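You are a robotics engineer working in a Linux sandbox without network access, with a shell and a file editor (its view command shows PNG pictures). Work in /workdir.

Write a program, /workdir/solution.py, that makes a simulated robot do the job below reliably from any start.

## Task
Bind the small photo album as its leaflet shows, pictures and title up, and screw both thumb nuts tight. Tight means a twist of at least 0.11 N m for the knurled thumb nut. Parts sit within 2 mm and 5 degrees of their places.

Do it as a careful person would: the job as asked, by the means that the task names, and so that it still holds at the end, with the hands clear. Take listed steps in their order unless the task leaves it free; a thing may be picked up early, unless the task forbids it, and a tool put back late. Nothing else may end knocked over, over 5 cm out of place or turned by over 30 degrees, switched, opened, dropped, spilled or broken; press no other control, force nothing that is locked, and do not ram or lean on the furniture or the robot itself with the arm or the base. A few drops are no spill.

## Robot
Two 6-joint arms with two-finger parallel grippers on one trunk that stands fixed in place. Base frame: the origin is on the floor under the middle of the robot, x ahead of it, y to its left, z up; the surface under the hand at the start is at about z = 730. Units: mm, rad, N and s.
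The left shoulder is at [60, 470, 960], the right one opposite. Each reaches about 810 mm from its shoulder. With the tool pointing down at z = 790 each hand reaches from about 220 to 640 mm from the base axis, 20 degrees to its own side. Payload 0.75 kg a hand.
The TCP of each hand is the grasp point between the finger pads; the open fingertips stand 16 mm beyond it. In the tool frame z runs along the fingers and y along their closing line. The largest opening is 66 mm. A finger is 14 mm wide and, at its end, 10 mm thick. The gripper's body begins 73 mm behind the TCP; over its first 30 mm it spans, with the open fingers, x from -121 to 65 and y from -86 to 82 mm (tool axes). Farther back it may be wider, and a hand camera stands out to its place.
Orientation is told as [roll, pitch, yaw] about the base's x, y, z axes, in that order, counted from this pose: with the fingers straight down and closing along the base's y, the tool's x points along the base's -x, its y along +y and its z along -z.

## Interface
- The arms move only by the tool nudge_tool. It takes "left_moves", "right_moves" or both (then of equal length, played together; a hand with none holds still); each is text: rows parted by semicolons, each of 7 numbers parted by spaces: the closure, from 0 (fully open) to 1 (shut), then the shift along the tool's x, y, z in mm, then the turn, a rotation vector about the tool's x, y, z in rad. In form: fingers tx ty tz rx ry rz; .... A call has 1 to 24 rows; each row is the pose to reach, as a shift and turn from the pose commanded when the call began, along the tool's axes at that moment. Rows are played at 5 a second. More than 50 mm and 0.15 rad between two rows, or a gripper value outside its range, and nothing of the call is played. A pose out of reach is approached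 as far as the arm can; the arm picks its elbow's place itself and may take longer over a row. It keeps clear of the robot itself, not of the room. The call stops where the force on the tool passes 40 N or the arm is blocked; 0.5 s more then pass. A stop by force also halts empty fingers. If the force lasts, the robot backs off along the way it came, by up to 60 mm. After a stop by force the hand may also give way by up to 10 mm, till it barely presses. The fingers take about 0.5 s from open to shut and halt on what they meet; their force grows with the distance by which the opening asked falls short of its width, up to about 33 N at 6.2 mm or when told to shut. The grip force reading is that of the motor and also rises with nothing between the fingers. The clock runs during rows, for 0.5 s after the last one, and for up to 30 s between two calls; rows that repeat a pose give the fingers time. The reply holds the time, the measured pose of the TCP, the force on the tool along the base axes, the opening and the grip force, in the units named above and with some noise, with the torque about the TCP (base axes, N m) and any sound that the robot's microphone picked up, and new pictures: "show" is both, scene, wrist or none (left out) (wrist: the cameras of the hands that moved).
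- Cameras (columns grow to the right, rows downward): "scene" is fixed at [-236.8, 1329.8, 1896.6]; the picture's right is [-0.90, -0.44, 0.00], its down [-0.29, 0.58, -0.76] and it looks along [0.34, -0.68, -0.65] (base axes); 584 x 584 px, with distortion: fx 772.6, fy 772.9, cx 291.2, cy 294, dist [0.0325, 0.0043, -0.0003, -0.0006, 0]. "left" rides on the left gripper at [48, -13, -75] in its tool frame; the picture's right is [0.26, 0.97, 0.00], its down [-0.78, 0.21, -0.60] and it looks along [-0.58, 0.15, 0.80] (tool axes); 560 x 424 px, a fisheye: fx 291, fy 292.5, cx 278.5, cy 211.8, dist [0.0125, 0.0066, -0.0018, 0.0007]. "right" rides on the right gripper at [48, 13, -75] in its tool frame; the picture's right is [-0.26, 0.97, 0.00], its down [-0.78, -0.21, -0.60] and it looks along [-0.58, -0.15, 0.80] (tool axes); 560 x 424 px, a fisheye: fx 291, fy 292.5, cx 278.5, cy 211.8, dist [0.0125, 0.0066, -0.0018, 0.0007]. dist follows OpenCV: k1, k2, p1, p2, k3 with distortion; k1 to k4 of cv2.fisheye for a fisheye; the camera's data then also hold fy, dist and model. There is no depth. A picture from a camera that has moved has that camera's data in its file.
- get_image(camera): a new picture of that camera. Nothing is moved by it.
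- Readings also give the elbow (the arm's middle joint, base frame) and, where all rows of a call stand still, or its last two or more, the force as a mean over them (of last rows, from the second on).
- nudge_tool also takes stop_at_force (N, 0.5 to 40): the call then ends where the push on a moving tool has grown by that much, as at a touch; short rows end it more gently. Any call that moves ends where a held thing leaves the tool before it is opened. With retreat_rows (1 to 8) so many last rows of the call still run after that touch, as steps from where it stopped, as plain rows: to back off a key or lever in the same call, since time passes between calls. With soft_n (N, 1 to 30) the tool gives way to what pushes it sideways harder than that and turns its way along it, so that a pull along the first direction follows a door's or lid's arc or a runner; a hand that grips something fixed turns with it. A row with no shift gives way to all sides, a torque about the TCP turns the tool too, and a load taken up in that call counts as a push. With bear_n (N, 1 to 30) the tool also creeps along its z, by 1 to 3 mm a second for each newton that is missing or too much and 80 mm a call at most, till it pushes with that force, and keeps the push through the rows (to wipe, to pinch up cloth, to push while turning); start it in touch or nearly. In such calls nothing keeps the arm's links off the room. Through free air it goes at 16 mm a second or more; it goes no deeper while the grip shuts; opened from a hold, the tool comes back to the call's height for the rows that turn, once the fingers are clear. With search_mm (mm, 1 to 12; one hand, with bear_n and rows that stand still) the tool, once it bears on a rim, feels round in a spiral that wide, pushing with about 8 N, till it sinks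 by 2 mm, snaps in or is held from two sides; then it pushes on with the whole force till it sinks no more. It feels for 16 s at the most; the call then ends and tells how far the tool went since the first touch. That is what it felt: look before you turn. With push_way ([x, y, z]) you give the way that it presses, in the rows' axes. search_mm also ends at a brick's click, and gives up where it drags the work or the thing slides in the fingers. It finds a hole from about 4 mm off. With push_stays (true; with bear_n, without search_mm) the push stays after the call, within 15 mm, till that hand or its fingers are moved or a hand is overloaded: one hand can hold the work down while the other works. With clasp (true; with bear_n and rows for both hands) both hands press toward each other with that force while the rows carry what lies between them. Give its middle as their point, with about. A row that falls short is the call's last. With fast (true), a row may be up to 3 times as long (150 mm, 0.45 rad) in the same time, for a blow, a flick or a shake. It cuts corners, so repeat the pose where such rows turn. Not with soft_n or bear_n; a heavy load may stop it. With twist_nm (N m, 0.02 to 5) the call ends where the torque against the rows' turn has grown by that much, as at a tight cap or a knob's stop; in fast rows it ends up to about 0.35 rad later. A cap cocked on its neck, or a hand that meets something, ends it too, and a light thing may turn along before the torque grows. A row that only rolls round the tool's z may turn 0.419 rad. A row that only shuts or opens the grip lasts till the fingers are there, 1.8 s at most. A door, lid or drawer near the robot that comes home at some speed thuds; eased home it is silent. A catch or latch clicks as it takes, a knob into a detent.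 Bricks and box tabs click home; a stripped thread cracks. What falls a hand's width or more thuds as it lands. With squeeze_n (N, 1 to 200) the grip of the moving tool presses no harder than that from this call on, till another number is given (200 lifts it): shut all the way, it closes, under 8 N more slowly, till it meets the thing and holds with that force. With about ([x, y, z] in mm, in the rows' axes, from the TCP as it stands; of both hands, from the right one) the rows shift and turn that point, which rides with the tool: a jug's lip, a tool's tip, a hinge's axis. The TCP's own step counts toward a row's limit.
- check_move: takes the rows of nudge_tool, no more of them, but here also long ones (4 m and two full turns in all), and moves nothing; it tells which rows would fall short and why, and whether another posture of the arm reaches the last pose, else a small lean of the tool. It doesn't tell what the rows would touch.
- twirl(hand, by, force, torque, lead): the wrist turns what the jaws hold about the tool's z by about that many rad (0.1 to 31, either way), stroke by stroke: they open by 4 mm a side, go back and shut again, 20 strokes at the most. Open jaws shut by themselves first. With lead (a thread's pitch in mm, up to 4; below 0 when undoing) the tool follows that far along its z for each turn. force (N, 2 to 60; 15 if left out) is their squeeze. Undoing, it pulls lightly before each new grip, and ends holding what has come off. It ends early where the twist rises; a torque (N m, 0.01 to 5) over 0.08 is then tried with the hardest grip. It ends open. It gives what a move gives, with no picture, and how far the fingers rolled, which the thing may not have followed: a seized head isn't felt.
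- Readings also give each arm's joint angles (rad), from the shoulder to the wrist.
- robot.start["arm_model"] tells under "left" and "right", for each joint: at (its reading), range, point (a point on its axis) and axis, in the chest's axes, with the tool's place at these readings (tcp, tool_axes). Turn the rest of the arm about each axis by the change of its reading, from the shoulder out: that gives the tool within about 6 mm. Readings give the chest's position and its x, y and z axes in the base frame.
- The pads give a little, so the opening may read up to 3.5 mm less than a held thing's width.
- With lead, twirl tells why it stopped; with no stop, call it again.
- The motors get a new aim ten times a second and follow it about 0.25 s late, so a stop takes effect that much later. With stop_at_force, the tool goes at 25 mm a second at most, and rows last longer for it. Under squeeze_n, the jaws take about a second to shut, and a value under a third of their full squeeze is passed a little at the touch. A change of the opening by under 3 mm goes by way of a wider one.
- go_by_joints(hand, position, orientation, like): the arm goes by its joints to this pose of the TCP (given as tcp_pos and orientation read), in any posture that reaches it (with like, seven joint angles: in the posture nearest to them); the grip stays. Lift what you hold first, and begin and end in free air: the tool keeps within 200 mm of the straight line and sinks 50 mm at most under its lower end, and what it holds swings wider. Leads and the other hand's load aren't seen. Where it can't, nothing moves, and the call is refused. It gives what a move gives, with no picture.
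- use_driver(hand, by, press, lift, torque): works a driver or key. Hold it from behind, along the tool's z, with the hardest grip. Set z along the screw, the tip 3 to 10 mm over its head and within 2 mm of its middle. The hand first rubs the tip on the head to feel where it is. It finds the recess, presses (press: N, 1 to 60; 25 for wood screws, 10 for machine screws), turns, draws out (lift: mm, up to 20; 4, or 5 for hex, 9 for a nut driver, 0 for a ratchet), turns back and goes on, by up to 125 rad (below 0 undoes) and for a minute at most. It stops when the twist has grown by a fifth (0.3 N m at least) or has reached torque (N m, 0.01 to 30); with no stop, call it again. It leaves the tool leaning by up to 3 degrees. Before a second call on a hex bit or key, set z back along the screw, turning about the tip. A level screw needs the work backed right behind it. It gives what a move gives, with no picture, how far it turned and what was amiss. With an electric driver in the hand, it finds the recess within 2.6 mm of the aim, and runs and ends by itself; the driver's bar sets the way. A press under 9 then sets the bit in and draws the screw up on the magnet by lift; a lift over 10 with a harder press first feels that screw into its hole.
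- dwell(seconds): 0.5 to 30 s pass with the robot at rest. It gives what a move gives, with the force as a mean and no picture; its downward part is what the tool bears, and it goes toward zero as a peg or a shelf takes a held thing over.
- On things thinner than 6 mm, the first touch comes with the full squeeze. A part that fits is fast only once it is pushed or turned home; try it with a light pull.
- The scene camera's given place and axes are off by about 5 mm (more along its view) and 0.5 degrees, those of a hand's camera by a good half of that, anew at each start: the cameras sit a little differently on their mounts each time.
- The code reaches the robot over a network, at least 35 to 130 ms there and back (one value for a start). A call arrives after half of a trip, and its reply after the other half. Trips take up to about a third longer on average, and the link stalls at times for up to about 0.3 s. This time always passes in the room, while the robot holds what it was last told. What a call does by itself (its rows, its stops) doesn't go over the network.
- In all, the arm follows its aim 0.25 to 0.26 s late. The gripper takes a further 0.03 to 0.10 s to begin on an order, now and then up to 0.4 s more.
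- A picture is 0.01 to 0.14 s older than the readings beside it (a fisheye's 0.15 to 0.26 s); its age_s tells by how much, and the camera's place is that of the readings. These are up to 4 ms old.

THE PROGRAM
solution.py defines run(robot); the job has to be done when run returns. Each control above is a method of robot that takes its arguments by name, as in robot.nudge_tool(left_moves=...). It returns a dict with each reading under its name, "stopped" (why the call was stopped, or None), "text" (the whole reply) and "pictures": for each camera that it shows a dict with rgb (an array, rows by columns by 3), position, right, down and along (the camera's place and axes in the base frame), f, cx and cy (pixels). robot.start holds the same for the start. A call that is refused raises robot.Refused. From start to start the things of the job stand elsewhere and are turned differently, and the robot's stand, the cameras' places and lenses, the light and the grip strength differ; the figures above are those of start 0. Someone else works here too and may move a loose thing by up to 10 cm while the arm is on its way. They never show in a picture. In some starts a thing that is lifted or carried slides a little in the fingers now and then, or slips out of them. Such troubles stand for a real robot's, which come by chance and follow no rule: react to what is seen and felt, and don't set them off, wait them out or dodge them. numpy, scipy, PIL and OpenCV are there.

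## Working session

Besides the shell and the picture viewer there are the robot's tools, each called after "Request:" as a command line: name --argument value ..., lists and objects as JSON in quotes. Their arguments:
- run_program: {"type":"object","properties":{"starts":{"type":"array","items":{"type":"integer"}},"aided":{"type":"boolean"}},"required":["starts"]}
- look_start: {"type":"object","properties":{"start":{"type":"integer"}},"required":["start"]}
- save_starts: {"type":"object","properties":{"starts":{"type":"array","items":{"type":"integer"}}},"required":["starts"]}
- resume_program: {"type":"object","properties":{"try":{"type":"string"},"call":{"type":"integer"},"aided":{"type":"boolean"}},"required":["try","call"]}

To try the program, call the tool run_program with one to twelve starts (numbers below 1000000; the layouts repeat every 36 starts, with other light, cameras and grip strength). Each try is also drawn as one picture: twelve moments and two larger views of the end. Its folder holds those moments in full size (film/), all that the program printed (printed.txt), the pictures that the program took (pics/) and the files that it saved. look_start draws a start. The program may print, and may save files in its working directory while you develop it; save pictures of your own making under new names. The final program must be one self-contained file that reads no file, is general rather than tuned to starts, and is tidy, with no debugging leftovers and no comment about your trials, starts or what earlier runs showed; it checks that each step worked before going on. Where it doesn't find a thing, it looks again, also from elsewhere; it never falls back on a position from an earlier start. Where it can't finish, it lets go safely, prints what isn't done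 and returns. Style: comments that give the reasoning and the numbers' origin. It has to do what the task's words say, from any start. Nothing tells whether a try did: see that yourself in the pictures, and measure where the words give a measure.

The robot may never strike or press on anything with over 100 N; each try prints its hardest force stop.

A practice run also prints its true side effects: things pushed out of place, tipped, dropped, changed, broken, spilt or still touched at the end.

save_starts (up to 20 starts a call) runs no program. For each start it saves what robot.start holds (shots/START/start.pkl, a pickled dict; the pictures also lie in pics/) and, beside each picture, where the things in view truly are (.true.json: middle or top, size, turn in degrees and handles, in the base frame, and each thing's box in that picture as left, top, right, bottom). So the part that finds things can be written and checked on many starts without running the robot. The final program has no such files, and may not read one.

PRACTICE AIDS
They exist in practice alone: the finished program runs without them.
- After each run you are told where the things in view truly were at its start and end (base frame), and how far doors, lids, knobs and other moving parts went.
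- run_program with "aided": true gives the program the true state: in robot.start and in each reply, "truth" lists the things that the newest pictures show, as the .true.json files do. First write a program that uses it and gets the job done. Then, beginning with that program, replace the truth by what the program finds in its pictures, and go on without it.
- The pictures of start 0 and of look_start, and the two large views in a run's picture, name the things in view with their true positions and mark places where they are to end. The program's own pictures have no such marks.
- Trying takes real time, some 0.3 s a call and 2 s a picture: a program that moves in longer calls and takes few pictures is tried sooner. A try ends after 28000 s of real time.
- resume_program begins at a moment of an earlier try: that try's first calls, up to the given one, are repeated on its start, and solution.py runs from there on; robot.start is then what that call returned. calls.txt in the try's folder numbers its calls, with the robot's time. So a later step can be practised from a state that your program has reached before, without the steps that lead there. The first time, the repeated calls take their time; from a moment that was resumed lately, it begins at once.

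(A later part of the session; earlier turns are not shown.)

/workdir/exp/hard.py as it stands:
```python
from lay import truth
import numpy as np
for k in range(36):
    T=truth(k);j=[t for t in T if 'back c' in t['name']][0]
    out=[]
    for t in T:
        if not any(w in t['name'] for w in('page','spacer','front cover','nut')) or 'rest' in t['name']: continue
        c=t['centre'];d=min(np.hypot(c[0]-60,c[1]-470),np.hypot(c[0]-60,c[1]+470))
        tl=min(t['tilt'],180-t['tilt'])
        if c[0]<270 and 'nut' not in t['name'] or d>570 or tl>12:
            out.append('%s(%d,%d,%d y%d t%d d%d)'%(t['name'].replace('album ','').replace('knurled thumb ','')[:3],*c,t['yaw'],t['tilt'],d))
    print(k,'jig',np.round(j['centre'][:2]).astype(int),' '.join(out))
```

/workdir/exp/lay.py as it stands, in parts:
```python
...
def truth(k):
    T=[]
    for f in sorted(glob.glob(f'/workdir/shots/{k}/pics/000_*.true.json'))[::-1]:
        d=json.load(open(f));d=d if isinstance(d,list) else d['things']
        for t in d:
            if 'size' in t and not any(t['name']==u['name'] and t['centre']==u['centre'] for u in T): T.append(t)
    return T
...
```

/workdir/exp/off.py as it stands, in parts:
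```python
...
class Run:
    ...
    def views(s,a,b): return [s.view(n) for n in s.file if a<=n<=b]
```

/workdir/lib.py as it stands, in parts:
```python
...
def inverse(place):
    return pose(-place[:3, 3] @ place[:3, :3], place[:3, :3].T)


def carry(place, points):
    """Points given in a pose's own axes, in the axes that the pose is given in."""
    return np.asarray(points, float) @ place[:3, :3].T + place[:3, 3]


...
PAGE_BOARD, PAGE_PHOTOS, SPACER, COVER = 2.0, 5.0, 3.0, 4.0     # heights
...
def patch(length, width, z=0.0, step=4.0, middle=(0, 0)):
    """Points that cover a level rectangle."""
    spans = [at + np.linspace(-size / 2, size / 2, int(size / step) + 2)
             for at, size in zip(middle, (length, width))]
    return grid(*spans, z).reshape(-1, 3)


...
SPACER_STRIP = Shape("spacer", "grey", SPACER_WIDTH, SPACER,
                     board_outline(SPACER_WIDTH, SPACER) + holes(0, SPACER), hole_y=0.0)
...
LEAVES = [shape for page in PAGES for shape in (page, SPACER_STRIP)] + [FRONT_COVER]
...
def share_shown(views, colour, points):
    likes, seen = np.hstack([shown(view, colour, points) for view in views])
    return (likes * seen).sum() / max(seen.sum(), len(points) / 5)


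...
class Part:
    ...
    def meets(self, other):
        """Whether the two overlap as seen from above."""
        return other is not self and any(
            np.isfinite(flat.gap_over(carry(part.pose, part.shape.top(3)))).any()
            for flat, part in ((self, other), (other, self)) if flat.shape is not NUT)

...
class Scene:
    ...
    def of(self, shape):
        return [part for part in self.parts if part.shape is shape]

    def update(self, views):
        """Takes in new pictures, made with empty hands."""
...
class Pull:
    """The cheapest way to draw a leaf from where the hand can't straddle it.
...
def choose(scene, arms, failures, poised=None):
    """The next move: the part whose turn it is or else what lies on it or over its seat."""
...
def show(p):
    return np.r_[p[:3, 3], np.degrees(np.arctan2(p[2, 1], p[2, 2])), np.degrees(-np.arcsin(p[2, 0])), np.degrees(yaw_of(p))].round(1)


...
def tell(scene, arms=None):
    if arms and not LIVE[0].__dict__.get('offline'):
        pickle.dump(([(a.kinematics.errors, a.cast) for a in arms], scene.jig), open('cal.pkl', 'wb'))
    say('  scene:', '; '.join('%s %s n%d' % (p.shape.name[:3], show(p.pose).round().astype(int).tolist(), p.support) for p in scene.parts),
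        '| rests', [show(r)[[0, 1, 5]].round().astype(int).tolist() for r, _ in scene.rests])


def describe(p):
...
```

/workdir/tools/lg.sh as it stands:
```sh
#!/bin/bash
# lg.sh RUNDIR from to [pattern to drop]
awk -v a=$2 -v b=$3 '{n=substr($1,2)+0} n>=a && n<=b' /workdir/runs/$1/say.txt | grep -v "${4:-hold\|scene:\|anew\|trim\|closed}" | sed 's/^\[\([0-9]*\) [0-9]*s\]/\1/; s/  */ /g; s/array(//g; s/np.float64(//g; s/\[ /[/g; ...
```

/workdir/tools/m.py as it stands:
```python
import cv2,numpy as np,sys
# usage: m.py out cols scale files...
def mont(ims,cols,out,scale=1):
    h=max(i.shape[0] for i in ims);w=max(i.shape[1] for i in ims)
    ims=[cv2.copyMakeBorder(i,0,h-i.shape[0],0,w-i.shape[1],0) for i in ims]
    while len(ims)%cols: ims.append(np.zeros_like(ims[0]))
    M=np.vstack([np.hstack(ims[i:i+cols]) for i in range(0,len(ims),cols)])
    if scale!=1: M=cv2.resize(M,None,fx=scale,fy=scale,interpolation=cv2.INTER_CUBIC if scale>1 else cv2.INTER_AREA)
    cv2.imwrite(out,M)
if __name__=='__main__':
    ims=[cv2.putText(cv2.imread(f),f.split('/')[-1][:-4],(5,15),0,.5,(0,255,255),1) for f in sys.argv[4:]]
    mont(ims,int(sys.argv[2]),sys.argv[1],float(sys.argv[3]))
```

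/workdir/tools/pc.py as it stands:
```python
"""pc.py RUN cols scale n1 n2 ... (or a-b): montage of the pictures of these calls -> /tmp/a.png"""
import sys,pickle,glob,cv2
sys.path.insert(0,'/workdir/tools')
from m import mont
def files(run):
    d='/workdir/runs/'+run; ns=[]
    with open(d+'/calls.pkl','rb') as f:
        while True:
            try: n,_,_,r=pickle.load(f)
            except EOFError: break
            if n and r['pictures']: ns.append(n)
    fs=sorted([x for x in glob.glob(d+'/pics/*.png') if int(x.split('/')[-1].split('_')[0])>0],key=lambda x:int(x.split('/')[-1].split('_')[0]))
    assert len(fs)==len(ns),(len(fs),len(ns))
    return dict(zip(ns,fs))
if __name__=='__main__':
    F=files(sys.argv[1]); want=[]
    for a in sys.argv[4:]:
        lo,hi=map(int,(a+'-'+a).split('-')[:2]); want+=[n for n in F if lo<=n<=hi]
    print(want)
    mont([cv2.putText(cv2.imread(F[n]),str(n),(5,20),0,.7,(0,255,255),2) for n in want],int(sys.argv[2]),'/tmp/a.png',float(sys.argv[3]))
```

View /tmp/a.png

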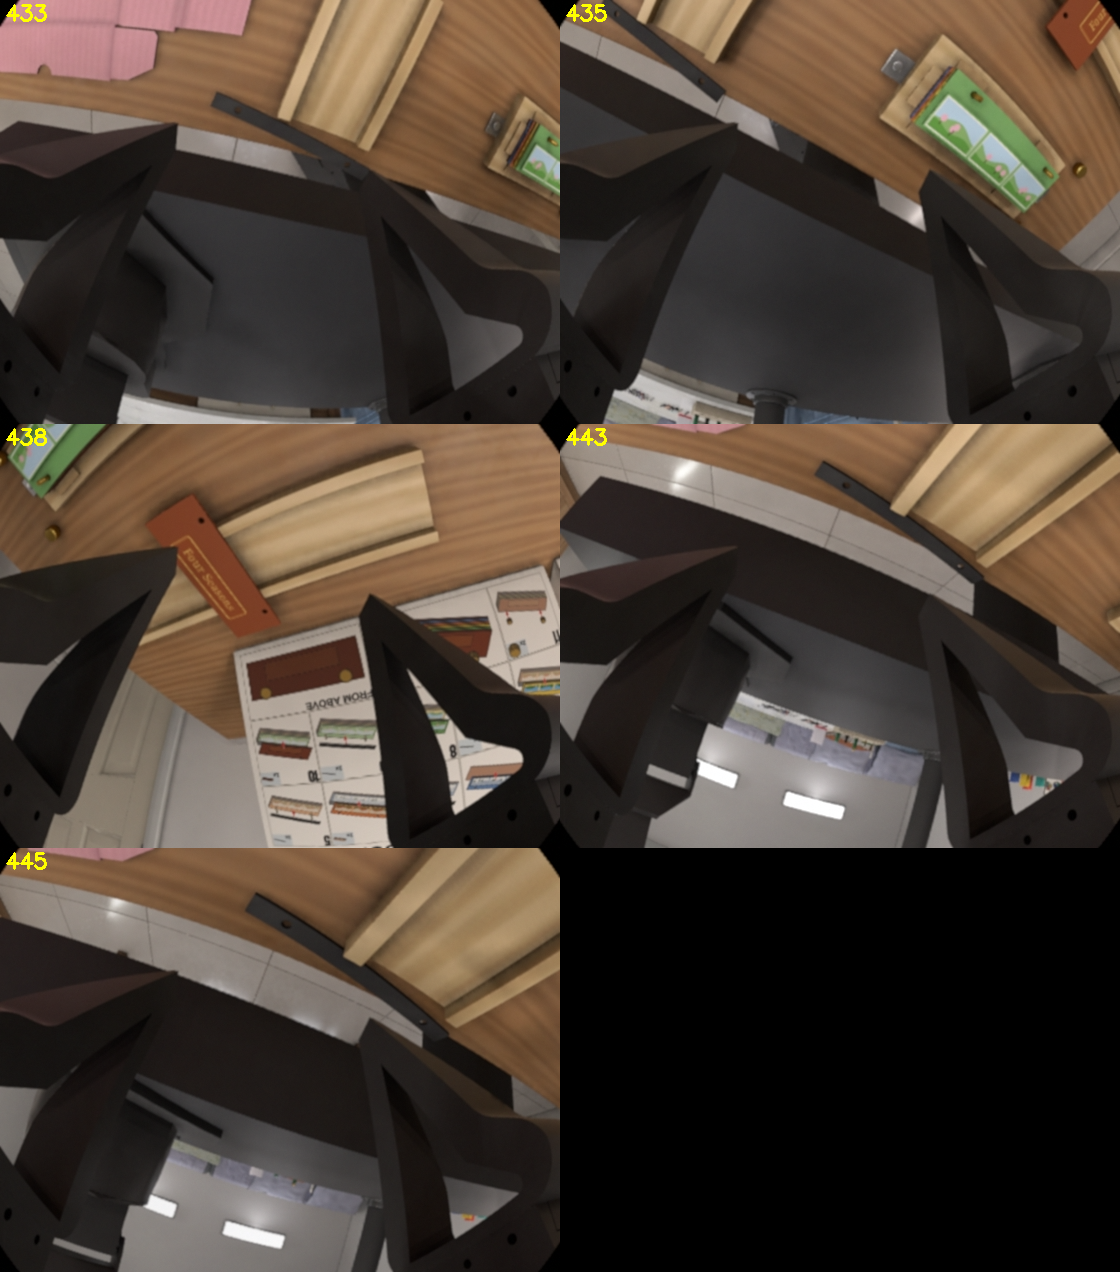

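```bash
cd /workdir/exp; cat > t26.py <<'EOF'
from off import *
R=Run('027_start8'); S=R.scene
S.stacked=LEAVES[:7]
S.update(R.views(385,438)); tell(S)
p=choose(S,R.arms,[]); print(describe(p))
S.update(R.views(443,445)); tell(S)
print(describe(choose(S,R.arms,[],p)))
for part in S.of(SPACER_STRIP):
    print(show(part.pose), part.seen)
    P=Pull(S,R.arms,part,[]); print(P.cost)
print(show(S.jig))
g=S.ground
im=np.dstack([g.table*0.4,g.free,np.clip(g.pine,0,1)])
im=cv2.resize(np.uint8(np.clip(im,0,1)*255),None,fx=2,fy=2,interpolation=cv2.INTER_NEAREST)
for y in (240,280,320,360,400): print(y,[g.SPOTS[0,np.argmax(g.table[int((y+520)/3)]>0),0]])
EOF
python t26.py; python hard.py
```

```text
  scene: spa [200, 322, 728, -5, 1, 78] n223; fro [492, 6, 746, -1, 0, -1] n481; thu [344, -139, 729, 2, -1, 0] n109; thu [231, -129, 728, 4, -1, 0] n95 | rests [[494, 6, 88], [293, 292, 174]]
Pull spacer left cost 8.3 at [199.5 321.9 728.3  -4.7   0.7  77.6] n223 off 58 tilt 30 ask -11 [ 78.1 -17.1   0. ]
  scene: spa [198, 322, 728, -14, 1, 78] n144; fro [492, 6, 746, -1, 0, -1] n481; thu [344, -139, 729, 2, -1, 0] n109; thu [231, -129, 728, 4, -1, 0] n95 | rests [[494, 6, 88], [291, 292, 176]]
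None
[197.9 321.9 727.9 -13.8   0.7  78. ] True
inf
[285.8  -0.3 744.    0.    0.  -90.3]
240 [np.float64(184.0)]
280 [np.float64(184.0)]
320 [np.float64(187.0)]
360 [np.float64(187.0)]
400 [np.float64(187.0)]
0 jig [285 100] spa(252,415,747 y119 t0 d199) gre(479,-5,748 y-1 t0 d625) fro(482,84,748 y-1 t0 d571)
1 jig [335 -50] ora(332,-247,744 y-13 t23 d351) spa(561,60,747 y8 t0 d647) gre(555,-184,748 y-3 t0 d571) fro(524,7,748 y179 t0 d655)
2 jig [285   0] ora(426,-235,745 y177 t23 d434) spa(239,366,745 y-79 t9 d207) gre(420,-136,754 y-7 t15 d491) fro(457,-13,748 y-5 t0 d605) nut(356,-131,747 y-54 t15 d450)
3 jig [335   0] ora(516,-107,748 y-129 t0 d582) fro(527,45,748 y12 t0 d631) nut(641,-145,737 y-130 t0 d665)
4 jig [335   0] spa(257,313,731 y-103 t0 d251) fro(520,10,748 y0 t0 d650)
5 jig [285 100] spa(246,390,755 y-93 t9 d202) gre(481,19,748 y-4 t0 d616)
6 jig [335   0] blu(469,52,747 y179 t10 d584) gre(529,-111,748 y2 t0 d590) spa(588,208,740 y-101 t18 d589) fro(527,-22,748 y2 t0 d647)
7 jig [285 100] spa(233,368,747 y-86 t0 d200) ora(470,-68,748 y0 t0 d574) spa(200,303,731 y-88 t0 d217) yel(415,371,747 y101 t14 d368) gre(470,21,748 y0 t0 d608) fro(533,159,743 y-87 t18 d566)
8 jig [285   0] spa(197,321,731 y78 t0 d202) spa(265,226,744 y-92 t9 d318) gre(482,-83,748 y2 t0 d572) fro(479,5,748 y2 t0 d625)
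9 jig [285  50] spa(209,403,747 y-66 t0 d163) fro(486,40,748 y3 t0 d605)
10 jig [335   0] blu(443,388,741 y-89 t16 d391) ora(458,73,746 y108 t15 d562) gre(511,-185,744 y82 t14 d533) spa(476,97,747 y53 t15 d558)
11 jig [285 100] gre(525,91,744 y87 t9 d599) nut(544,11,737 y58 t0 d667)
12 jig [385   0] gre(562,-95,748 y-7 t0 d626) fro(528,26,748 y15 t0 d645) nut(630,-210,737 y-57 t0 d626)
13 jig [335 -50] gre(550,-139,748 y-3 t0 d591) fro(558,162,748 y128 t0 d585)
14 jig [385  50] blu(555,135,748 y7 t0 d597) ora(589,-130,748 y7 t0 d628) yel(524,334,748 y121 t23 d483) gre(578,-42,748 y7 t0 d671) fro(566,47,748 y7 t0 d659)
15 jig [335  50] ora(567,-123,748 y7 t0 d614) spa(261,363,747 y-65 t0 d227) gre(557,-35,748 y7 t0 d660) fro(546,53,748 y7 t0 d640)
16 jig [385 100] blu(580,187,748 y-3 t0 d592) ora(516,-119,746 y-178 t22 d575) gre(569,9,748 y-3 t0 d686) fro(575,98,748 y-3 t0 d635) nut(442,-30,737 y141 t0 d582)
17 jig [285 100] spa(220,369,747 y-83 t0 d189) spa(264,375,747 y-83 t0 d225) gre(452,9,748 y-1 t0 d605)
18 jig [335   0] blu(520,99,748 y0 t0 d590) spa(256,301,731 y80 t0 d258) gre(520,-79,748 y0 t0 d603) fro(520,10,748 y0 t0 d650) nut(592,34,737 y-139 t0 d687)
19 jig [335 -50] blu(496,29,748 y8 t10 d620) ora(329,-236,740 y166 t14 d356) spa(325,278,759 y-62 t16 d327) yel(399,243,745 y8 t14 d407) fro(548,-50,748 y3 t0 d643)
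20 jig [385   0] spa(523,62,747 y171 t0 d617) gre(566,-87,748 y4 t0 d634) fro(560,1,748 y4 t0 d685)
21 jig [285 100] spa(216,392,747 y-96 t0 d174) ora(466,-67,748 y-2 t0 d572) spa(260,383,747 y-99 t0 d218) yel(506,297,747 y111 t13 d478) gre(469,22,748 y-2 t0 d606)
22 jig [335 -50] fro(503,-48,748 y3 t0 d611) nut(665,-230,737 y-34 t0 d650)
23 jig [ 385 -100] blu(559,70,748 y4 t0 d639) gre(625,-225,747 y96 t21 d615) spa(595,185,740 y61 t10 d606) fro(578,-89,748 y-2 t0 d643)
24 jig [335 100] gre(525,18,748 y-2 t0 d648) fro(527,107,748 y-2 t0 d591) nut(631,-107,737 y-145 t0 d676) nut(299,-127,738 y-31 t87 d418)
25 jig [285  50] spa(202,-43,731 y-88 t0 d449) spa(200,275,731 y-79 t180 d240) gre(500,-18,748 y0 t0 d630) spa(237,363,747 y95 t0 d206) fro(501,71,748 y0 t0 d594) nut(354,-109,747 y78 t18 d465)
26 jig [335 100] gre(520,30,748 y3 t0 d636) fro(514,119,748 y3 t0 d573)
27 jig [335 -50] spa(263,211,749 y53 t2 d329) gre(537,-99,748 y0 t0 d604) fro(538,-10,748 y0 t0 d663) nut(395,-264,738 y-15 t87 d393)
28 jig [285 100] ora(474,-73,748 y-4 t0 d573) spa(442,470,736 y106 t16 d382) yel(400,432,751 y143 t16 d342) spa(544,355,741 y-112 t60 d497) gre(480,16,748 y-4 t0 d618)
29 jig [335 -50] blu(538,51,748 y2 t0 d635) spa(255,116,731 y-88 t0 d404) gre(545,-127,748 y2 t0 d594) fro(542,-38,748 y2 t0 d647)
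30 jig [335 -50] gre(520,-129,748 y0 t0 d572) fro(532,-40,748 y-167 t0 d638) nut(413,-6,737 y152 t0 d583) nut(599,-250,737 y-137 t0 d582)
31 jig [285 100] blu(392,445,746 y-95 t21 d332) spa(231,467,731 y-104 t0 d171) ora(245,-100,738 y32 t5 d413) gre(470,21,748 y0 t0 d608) nut(551,-120,737 y88 t0 d602)
32 jig [385 -50] ora(551,-130,748 y15 t0 d597) gre(568,-39,748 y3 t0 d666) fro(563,50,748 y3 t0 d655)
33 jig [335   0] blu(534,104,748 y1 t0 d598) spa(268,339,731 y-84 t0 d245) gre(536,-74,748 y1 t0 d619) fro(535,15,748 y1 t0 d657)
34 jig [385  50] gre(570,-29,748 y0 t0 d674) spa(584,179,747 y-178 t0 d599) fro(570,60,748 y0 t0 d654) nut(484,-20,737 y-49 t0 d618)
35 jig [ 335 -150] spa(247,-63,731 y84 t0 d447) yel(466,167,743 y143 t22 d506) spa(514,31,747 y3 t0 d631) fro(563,-105,748 y125 t0 d621)
```

```bash
cd /workdir; W=300 tools/lg.sh 027_start21 50 57 'trim\|hold' | head; W=300 tools/lg.sh 027_start21 590 645 'trim\|hold' | head -20; grep -n "Pull" runs/027_start21/say.txt | cut -c1-200; python tools/pc.py 027_start21 2 1 605-640; cd exp; python -c "
from lay import truth
for t in truth(21):
    if 'spacer' in t['name'] or 'rest' in t['name']: print(t['name'],t['centre'],t['yaw'],t['tilt'],t.get('size'))"
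```

```text
591 down [-0.7 -1.7 -1.4 0.1 -0.2 0.1]
593 closed 57.3 [-0.8 -1.7 -0.9 0.1 -0.1 0.1]
607 over [0.4 -0.1 3.1 0.3 -0.2 0.]
609 in [0.8 0.1 -8.6 0.2 -0.4 0.] [-8.94 -8.09] lift 1.0
617 PLACED green page ([0.3, -0.3, -0.8, -0. , -0.3, -0.1]), 276, 0.77))
617 DONE green page
617 PLAN Pull spacer left cost 6.2 at [228.3 388.9 745.2 -10.7 0.7 83.5] n116 off 75 tilt 32 ask -1 [79.49 -9. 0.]
623 anew Pull spacer left cost 6.2 at [225. 388.9 746.6 -12.1 0.4 83.7] n160 off 75 tilt 32 ask -0 [79.52 -8.72 0.]
627 hook [1.9 0.6 0.1 -0. 0.3 0.1]
628 ! nudge_tool None ['heard: thud, thud']
638 search for spacer
199:[617 89s] PLAN Pull spacer left cost 6.2 at [228.3 388.9 745.2 -10.7   0.7  83.5] n116 off 75 tilt 32 ask -1 [79.49 -9.    0.  ]
200:[623 91s]   anew Pull spacer left cost 6.2 at [225.  388.9 746.6 -12.1   0.4  83.7] n160 off 75 tilt 32 ask -0 [79.52 -8.72  0.  ]
[609, 615, 617, 621, 623, 634, 636, 638]
album spacer [216.0, 392.0, 747.0] -96.0 0 [170.0, 15.0, 3.0]
album spacer [260.0, 383.0, 747.0] -99.0 0 [170.0, 15.0, 3.0]
album spacer [415.0, 186.0, 745.0] -140.0 11 [170.0, 15.0, 3.0]
album spacer [347.0, 372.0, 747.0] -98.0 0 [170.0, 15.0, 3.0]
spacer rest [282.0, 381.0, 738.0] -8.0 0 [156.0, 92.0, 16.0]
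page rest [471.0, 111.0, 738.0] -92.0 0 [430.0, 92.0, 16.0]
```

View /tmp/a.png

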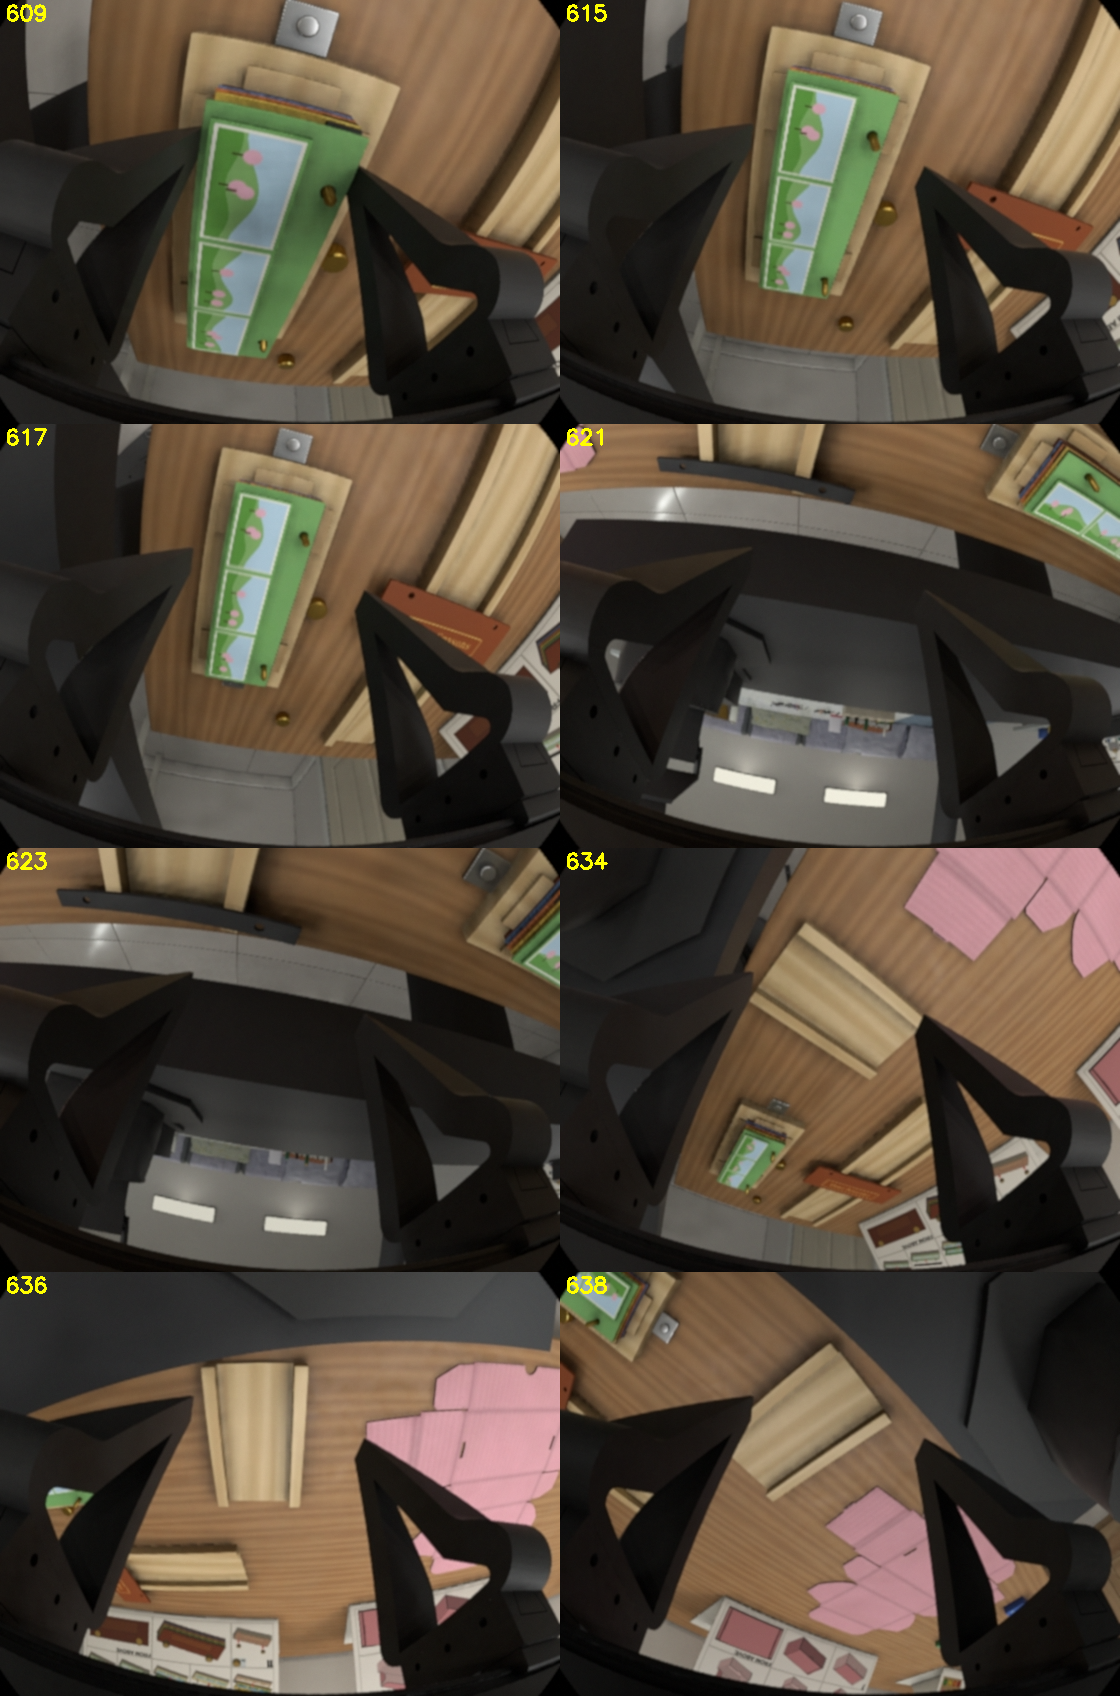

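```bash
cd /workdir/exp; cat > t27.py <<'EOF'
from off import *
def sig(S):
    for page in S.parts:
        if not page.shape.is_page: continue
        for sp in S.of(SPACER_STRIP):
            if not sp.meets(page): continue
            J=inverse(page.pose)@sp.pose
            pts=carry(sp.pose,patch(166,6,SPACER,2)); own=carry(inverse(page.pose),pts)
            inx=abs(own[:,0])<80
            strip=inx&(own[:,1]>13)&(own[:,1]<27); photo=inx&(own[:,1]<5)&(own[:,1]>-24)
            views=list({*page.views,*sp.views})
            print(page.shape.name,'J',show(J),'n',round(sp.support),'strip',strip.sum(),[round(share_shown([v],'grey',pts[strip]),2) for v in views] if strip.any() else None,'photo',photo.sum(),[round(share_shown([v],'grey',pts[photo]),2) for v in views] if photo.any() else None)
import sys
for name in sys.argv[1:]:
    R=Run(name); S=R.scene
    S.update(R.views(0,56)); print(name); sig(S)
EOF
ls ../runs/025_start24/pics ../runs/023_start28/pics 2>&1 | head -5; python t27.py 027_start19 027_start20 027_start2 027_start10 027_start17 027_start21 027_start23 027_start25 027_start16 027_start18
```

```text
ls: cannot access '../runs/025_start24/pics': No such file or directory
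ls: cannot access '../runs/023_start28/pics': No such file or directory
027_start19
yellow page J [-67.9  46.4   2.8   2.8  -0.8 109.6] n 234 strip 38 [np.float32(0.99), np.float32(0.99), np.float32(0.94), np.float32(0.99), np.float32(0.97), np.float32(0.84)] photo 79 [np.float32(0.0), np.float32(0.0), np.float32(0.0), np.float32(0.0), np.float32(0.0), np.float32(0.0)]
027_start20
yellow page J [ 54.1 -12.2   0.5  -1.1   0.5 -63.5] n 251 strip 40 [np.float32(0.98), np.float32(0.99), np.float32(0.99), np.float32(0.93), np.float32(0.99)] photo 82 [np.float32(0.0), np.float32(0.0), np.float32(0.0), np.float32(0.0), np.float32(0.0)]
027_start2
027_start10
orange page J [ 16.8 -25.1  -2.9   4.    0.3 -57.2] n 155 strip 41 [np.float32(0.0), np.float32(0.0), np.float32(0.0), np.float32(0.0), np.float32(0.0)] photo 88 [np.float32(0.0), np.float32(0.0), np.float32(0.0), np.float32(0.0), np.float32(0.0)]
yellow page J [ -30.7  -26.7   -1.9   -0.5    1.6 -154.3] n 130 strip 0 None photo 169 [np.float32(0.0), np.float32(0.0), np.float32(0.0), np.float32(0.0), np.float32(0.0), np.float32(0.0)]
027_start17
yellow page J [ -37.1   43.7   -5.6   17.9    5.7 -152.7] n 246 strip 24 [np.float32(0.0), np.float32(0.0), np.float32(0.0), np.float32(0.0)] photo 0 None
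yellow page J [  52.7  -35.    -2.4   -0.2    0.3 -173. ] n 243 strip 0 None photo 0 None
yellow page J [  60.7   -2.2   -4.2    6.6    1.1 -174.1] n 130 strip 0 None photo 261 [np.float32(0.0), np.float32(0.0), np.float32(0.0), np.float32(0.0), np.float32(0.0)]
027_start21
blue page J [-70.3 -42.4  -4.1  -3.9   2.1 -35.5] n 277 strip 0 None photo 0 None
blue page J [  8.1  64.1  -0.9  -2.9   2.2 -33.2] n 253 strip 40 [np.float32(0.0), np.float32(0.0), np.float32(0.0), np.float32(0.0), np.float32(0.0), np.float32(0.0)] photo 0 None
blue page J [-20.2  30.2  -3.5  -7.2   3.7 -35.7] n 150 strip 62 [np.float32(0.0), np.float32(0.0), np.float32(0.0), np.float32(0.0), np.float32(0.0)] photo 101 [np.float32(0.0), np.float32(0.0), np.float32(0.0), np.float32(0.0), np.float32(0.0)]
027_start23
yellow page J [ 58.1 -35.2  -3.5   0.8   0.5 152.2] n 193 strip 0 None photo 149 [np.float32(0.0), np.float32(0.0), np.float32(0.0), np.float32(0.0), np.float32(0.0)]
027_start25
027_start16
yellow page J [-41.5 -52.6  -2.8   3.    0.2 150.4] n 272 strip 0 None photo 0 None
027_start18
yellow page J [  35.2  -57.7  -12.6  -11.7    1.  -139.1] n 266 strip 0 None photo 17 [np.float32(0.0), np.float32(0.04), np.float32(0.0), np.float32(0.16), np.float32(0.05)]
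yellow page J [   7.1  -24.9   -5.1  -10.     0.3 -139. ] n 149 strip 55 [np.float32(0.0), np.float32(0.0), np.float32(0.0), np.float32(0.0)] photo 112 [np.float32(0.0), np.float32(0.0), np.float32(0.0), np.float32(0.0)]
```

```bash
cd /workdir; W=230 tools/lg.sh 027_start20 365 400 'trim\|scene' | head -20;  W=230 tools/lg.sh 027_start19 262 295 'trim\|scene' | head -20
```

```text
365 hold [0. -0. 0.2 -0. -0.1 0.1] n61 0.80 14.0
367 over [-0.4 0.4 2.7 -0. -0.1 -0.]
369 hold [0.1 -0.1 0.1 -0. 0.4 0.1] n59 0.77 13.9
369 in [0.2 0.3 -11. -0.1 0.2 -0.] [-10.81 -11.21] lift 6.4
377 PLACED spacer ([-0.7, 0.5, 0.8, -0.3, -0.4, 0.1]), 175, 0.77))
377 DONE spacer
377 PLAN Grasp yellow page left cost 1.4 at [536.5 327. 729.3 -1.8 0.2 110.] n307 off 25 tilt 5 ask 0 lift 4.5 direct
384 anew Grasp yellow page left cost 0.7 at [536.9 327.4 729.2 -0.1 0. 110.1] n246 off 25 tilt 5 ask 0 lift 3.3 direct
388 down [-0.7 0.2 0.1 0.1 0.1 0.1]
390 closed 57.0 [0.1 -0.4 -0.3 0.2 0.2 -0.]
392 hold [-0.4 0. 0.6 0.7 0.3 -0.] n115 0.67 57.0
392 rider? spacer up 36 0.52 down 0 0.00
398 SETBACK the spacer comes up with the yellow page
263 PLACED spacer ([-0. , -0.5, -1.3, 0.5, -0. , 0.4]), 166, 0.73))
263 DONE spacer
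263 PLAN Grasp spacer left cost 0.1 at [324. 277. 758.7 0.6 -15.3 118.5] n135 off 25 tilt -15 ask 1 lift 0.0 
269 anew Grasp yellow page left cost 1.7 at [398.4 242.7 744.6 13.9 0.6 8.4] n101 off 15 tilt 4 ask -3 lift 3.2 direct
269 PLAN Grasp yellow page left cost 0.9 at [398.4 242.7 744.6 13.9 0.6 8.4] n101 off 15 tilt 4 ask -3 lift 3.2 direct
276 anew Grasp yellow page left cost 2.6 at [398.3 242.8 743.4 15.2 0.7 8.4] n222 off 15 tilt 4 ask -3 lift 5.3 direct
282 down [0.5 -1.8 -0.8 0.2 -0.1 0.5]
284 closed 56.6 [0.6 -2.1 -1.2 0.2 -0. 0.5]
286 hold [1.1 0.6 -0.2 -1.2 -0.6 0.1] n90 0.56 56.6
286 rider? spacer up 51 0.55 down 29 0.26
292 SETBACK the spacer comes up with the yellow page
```

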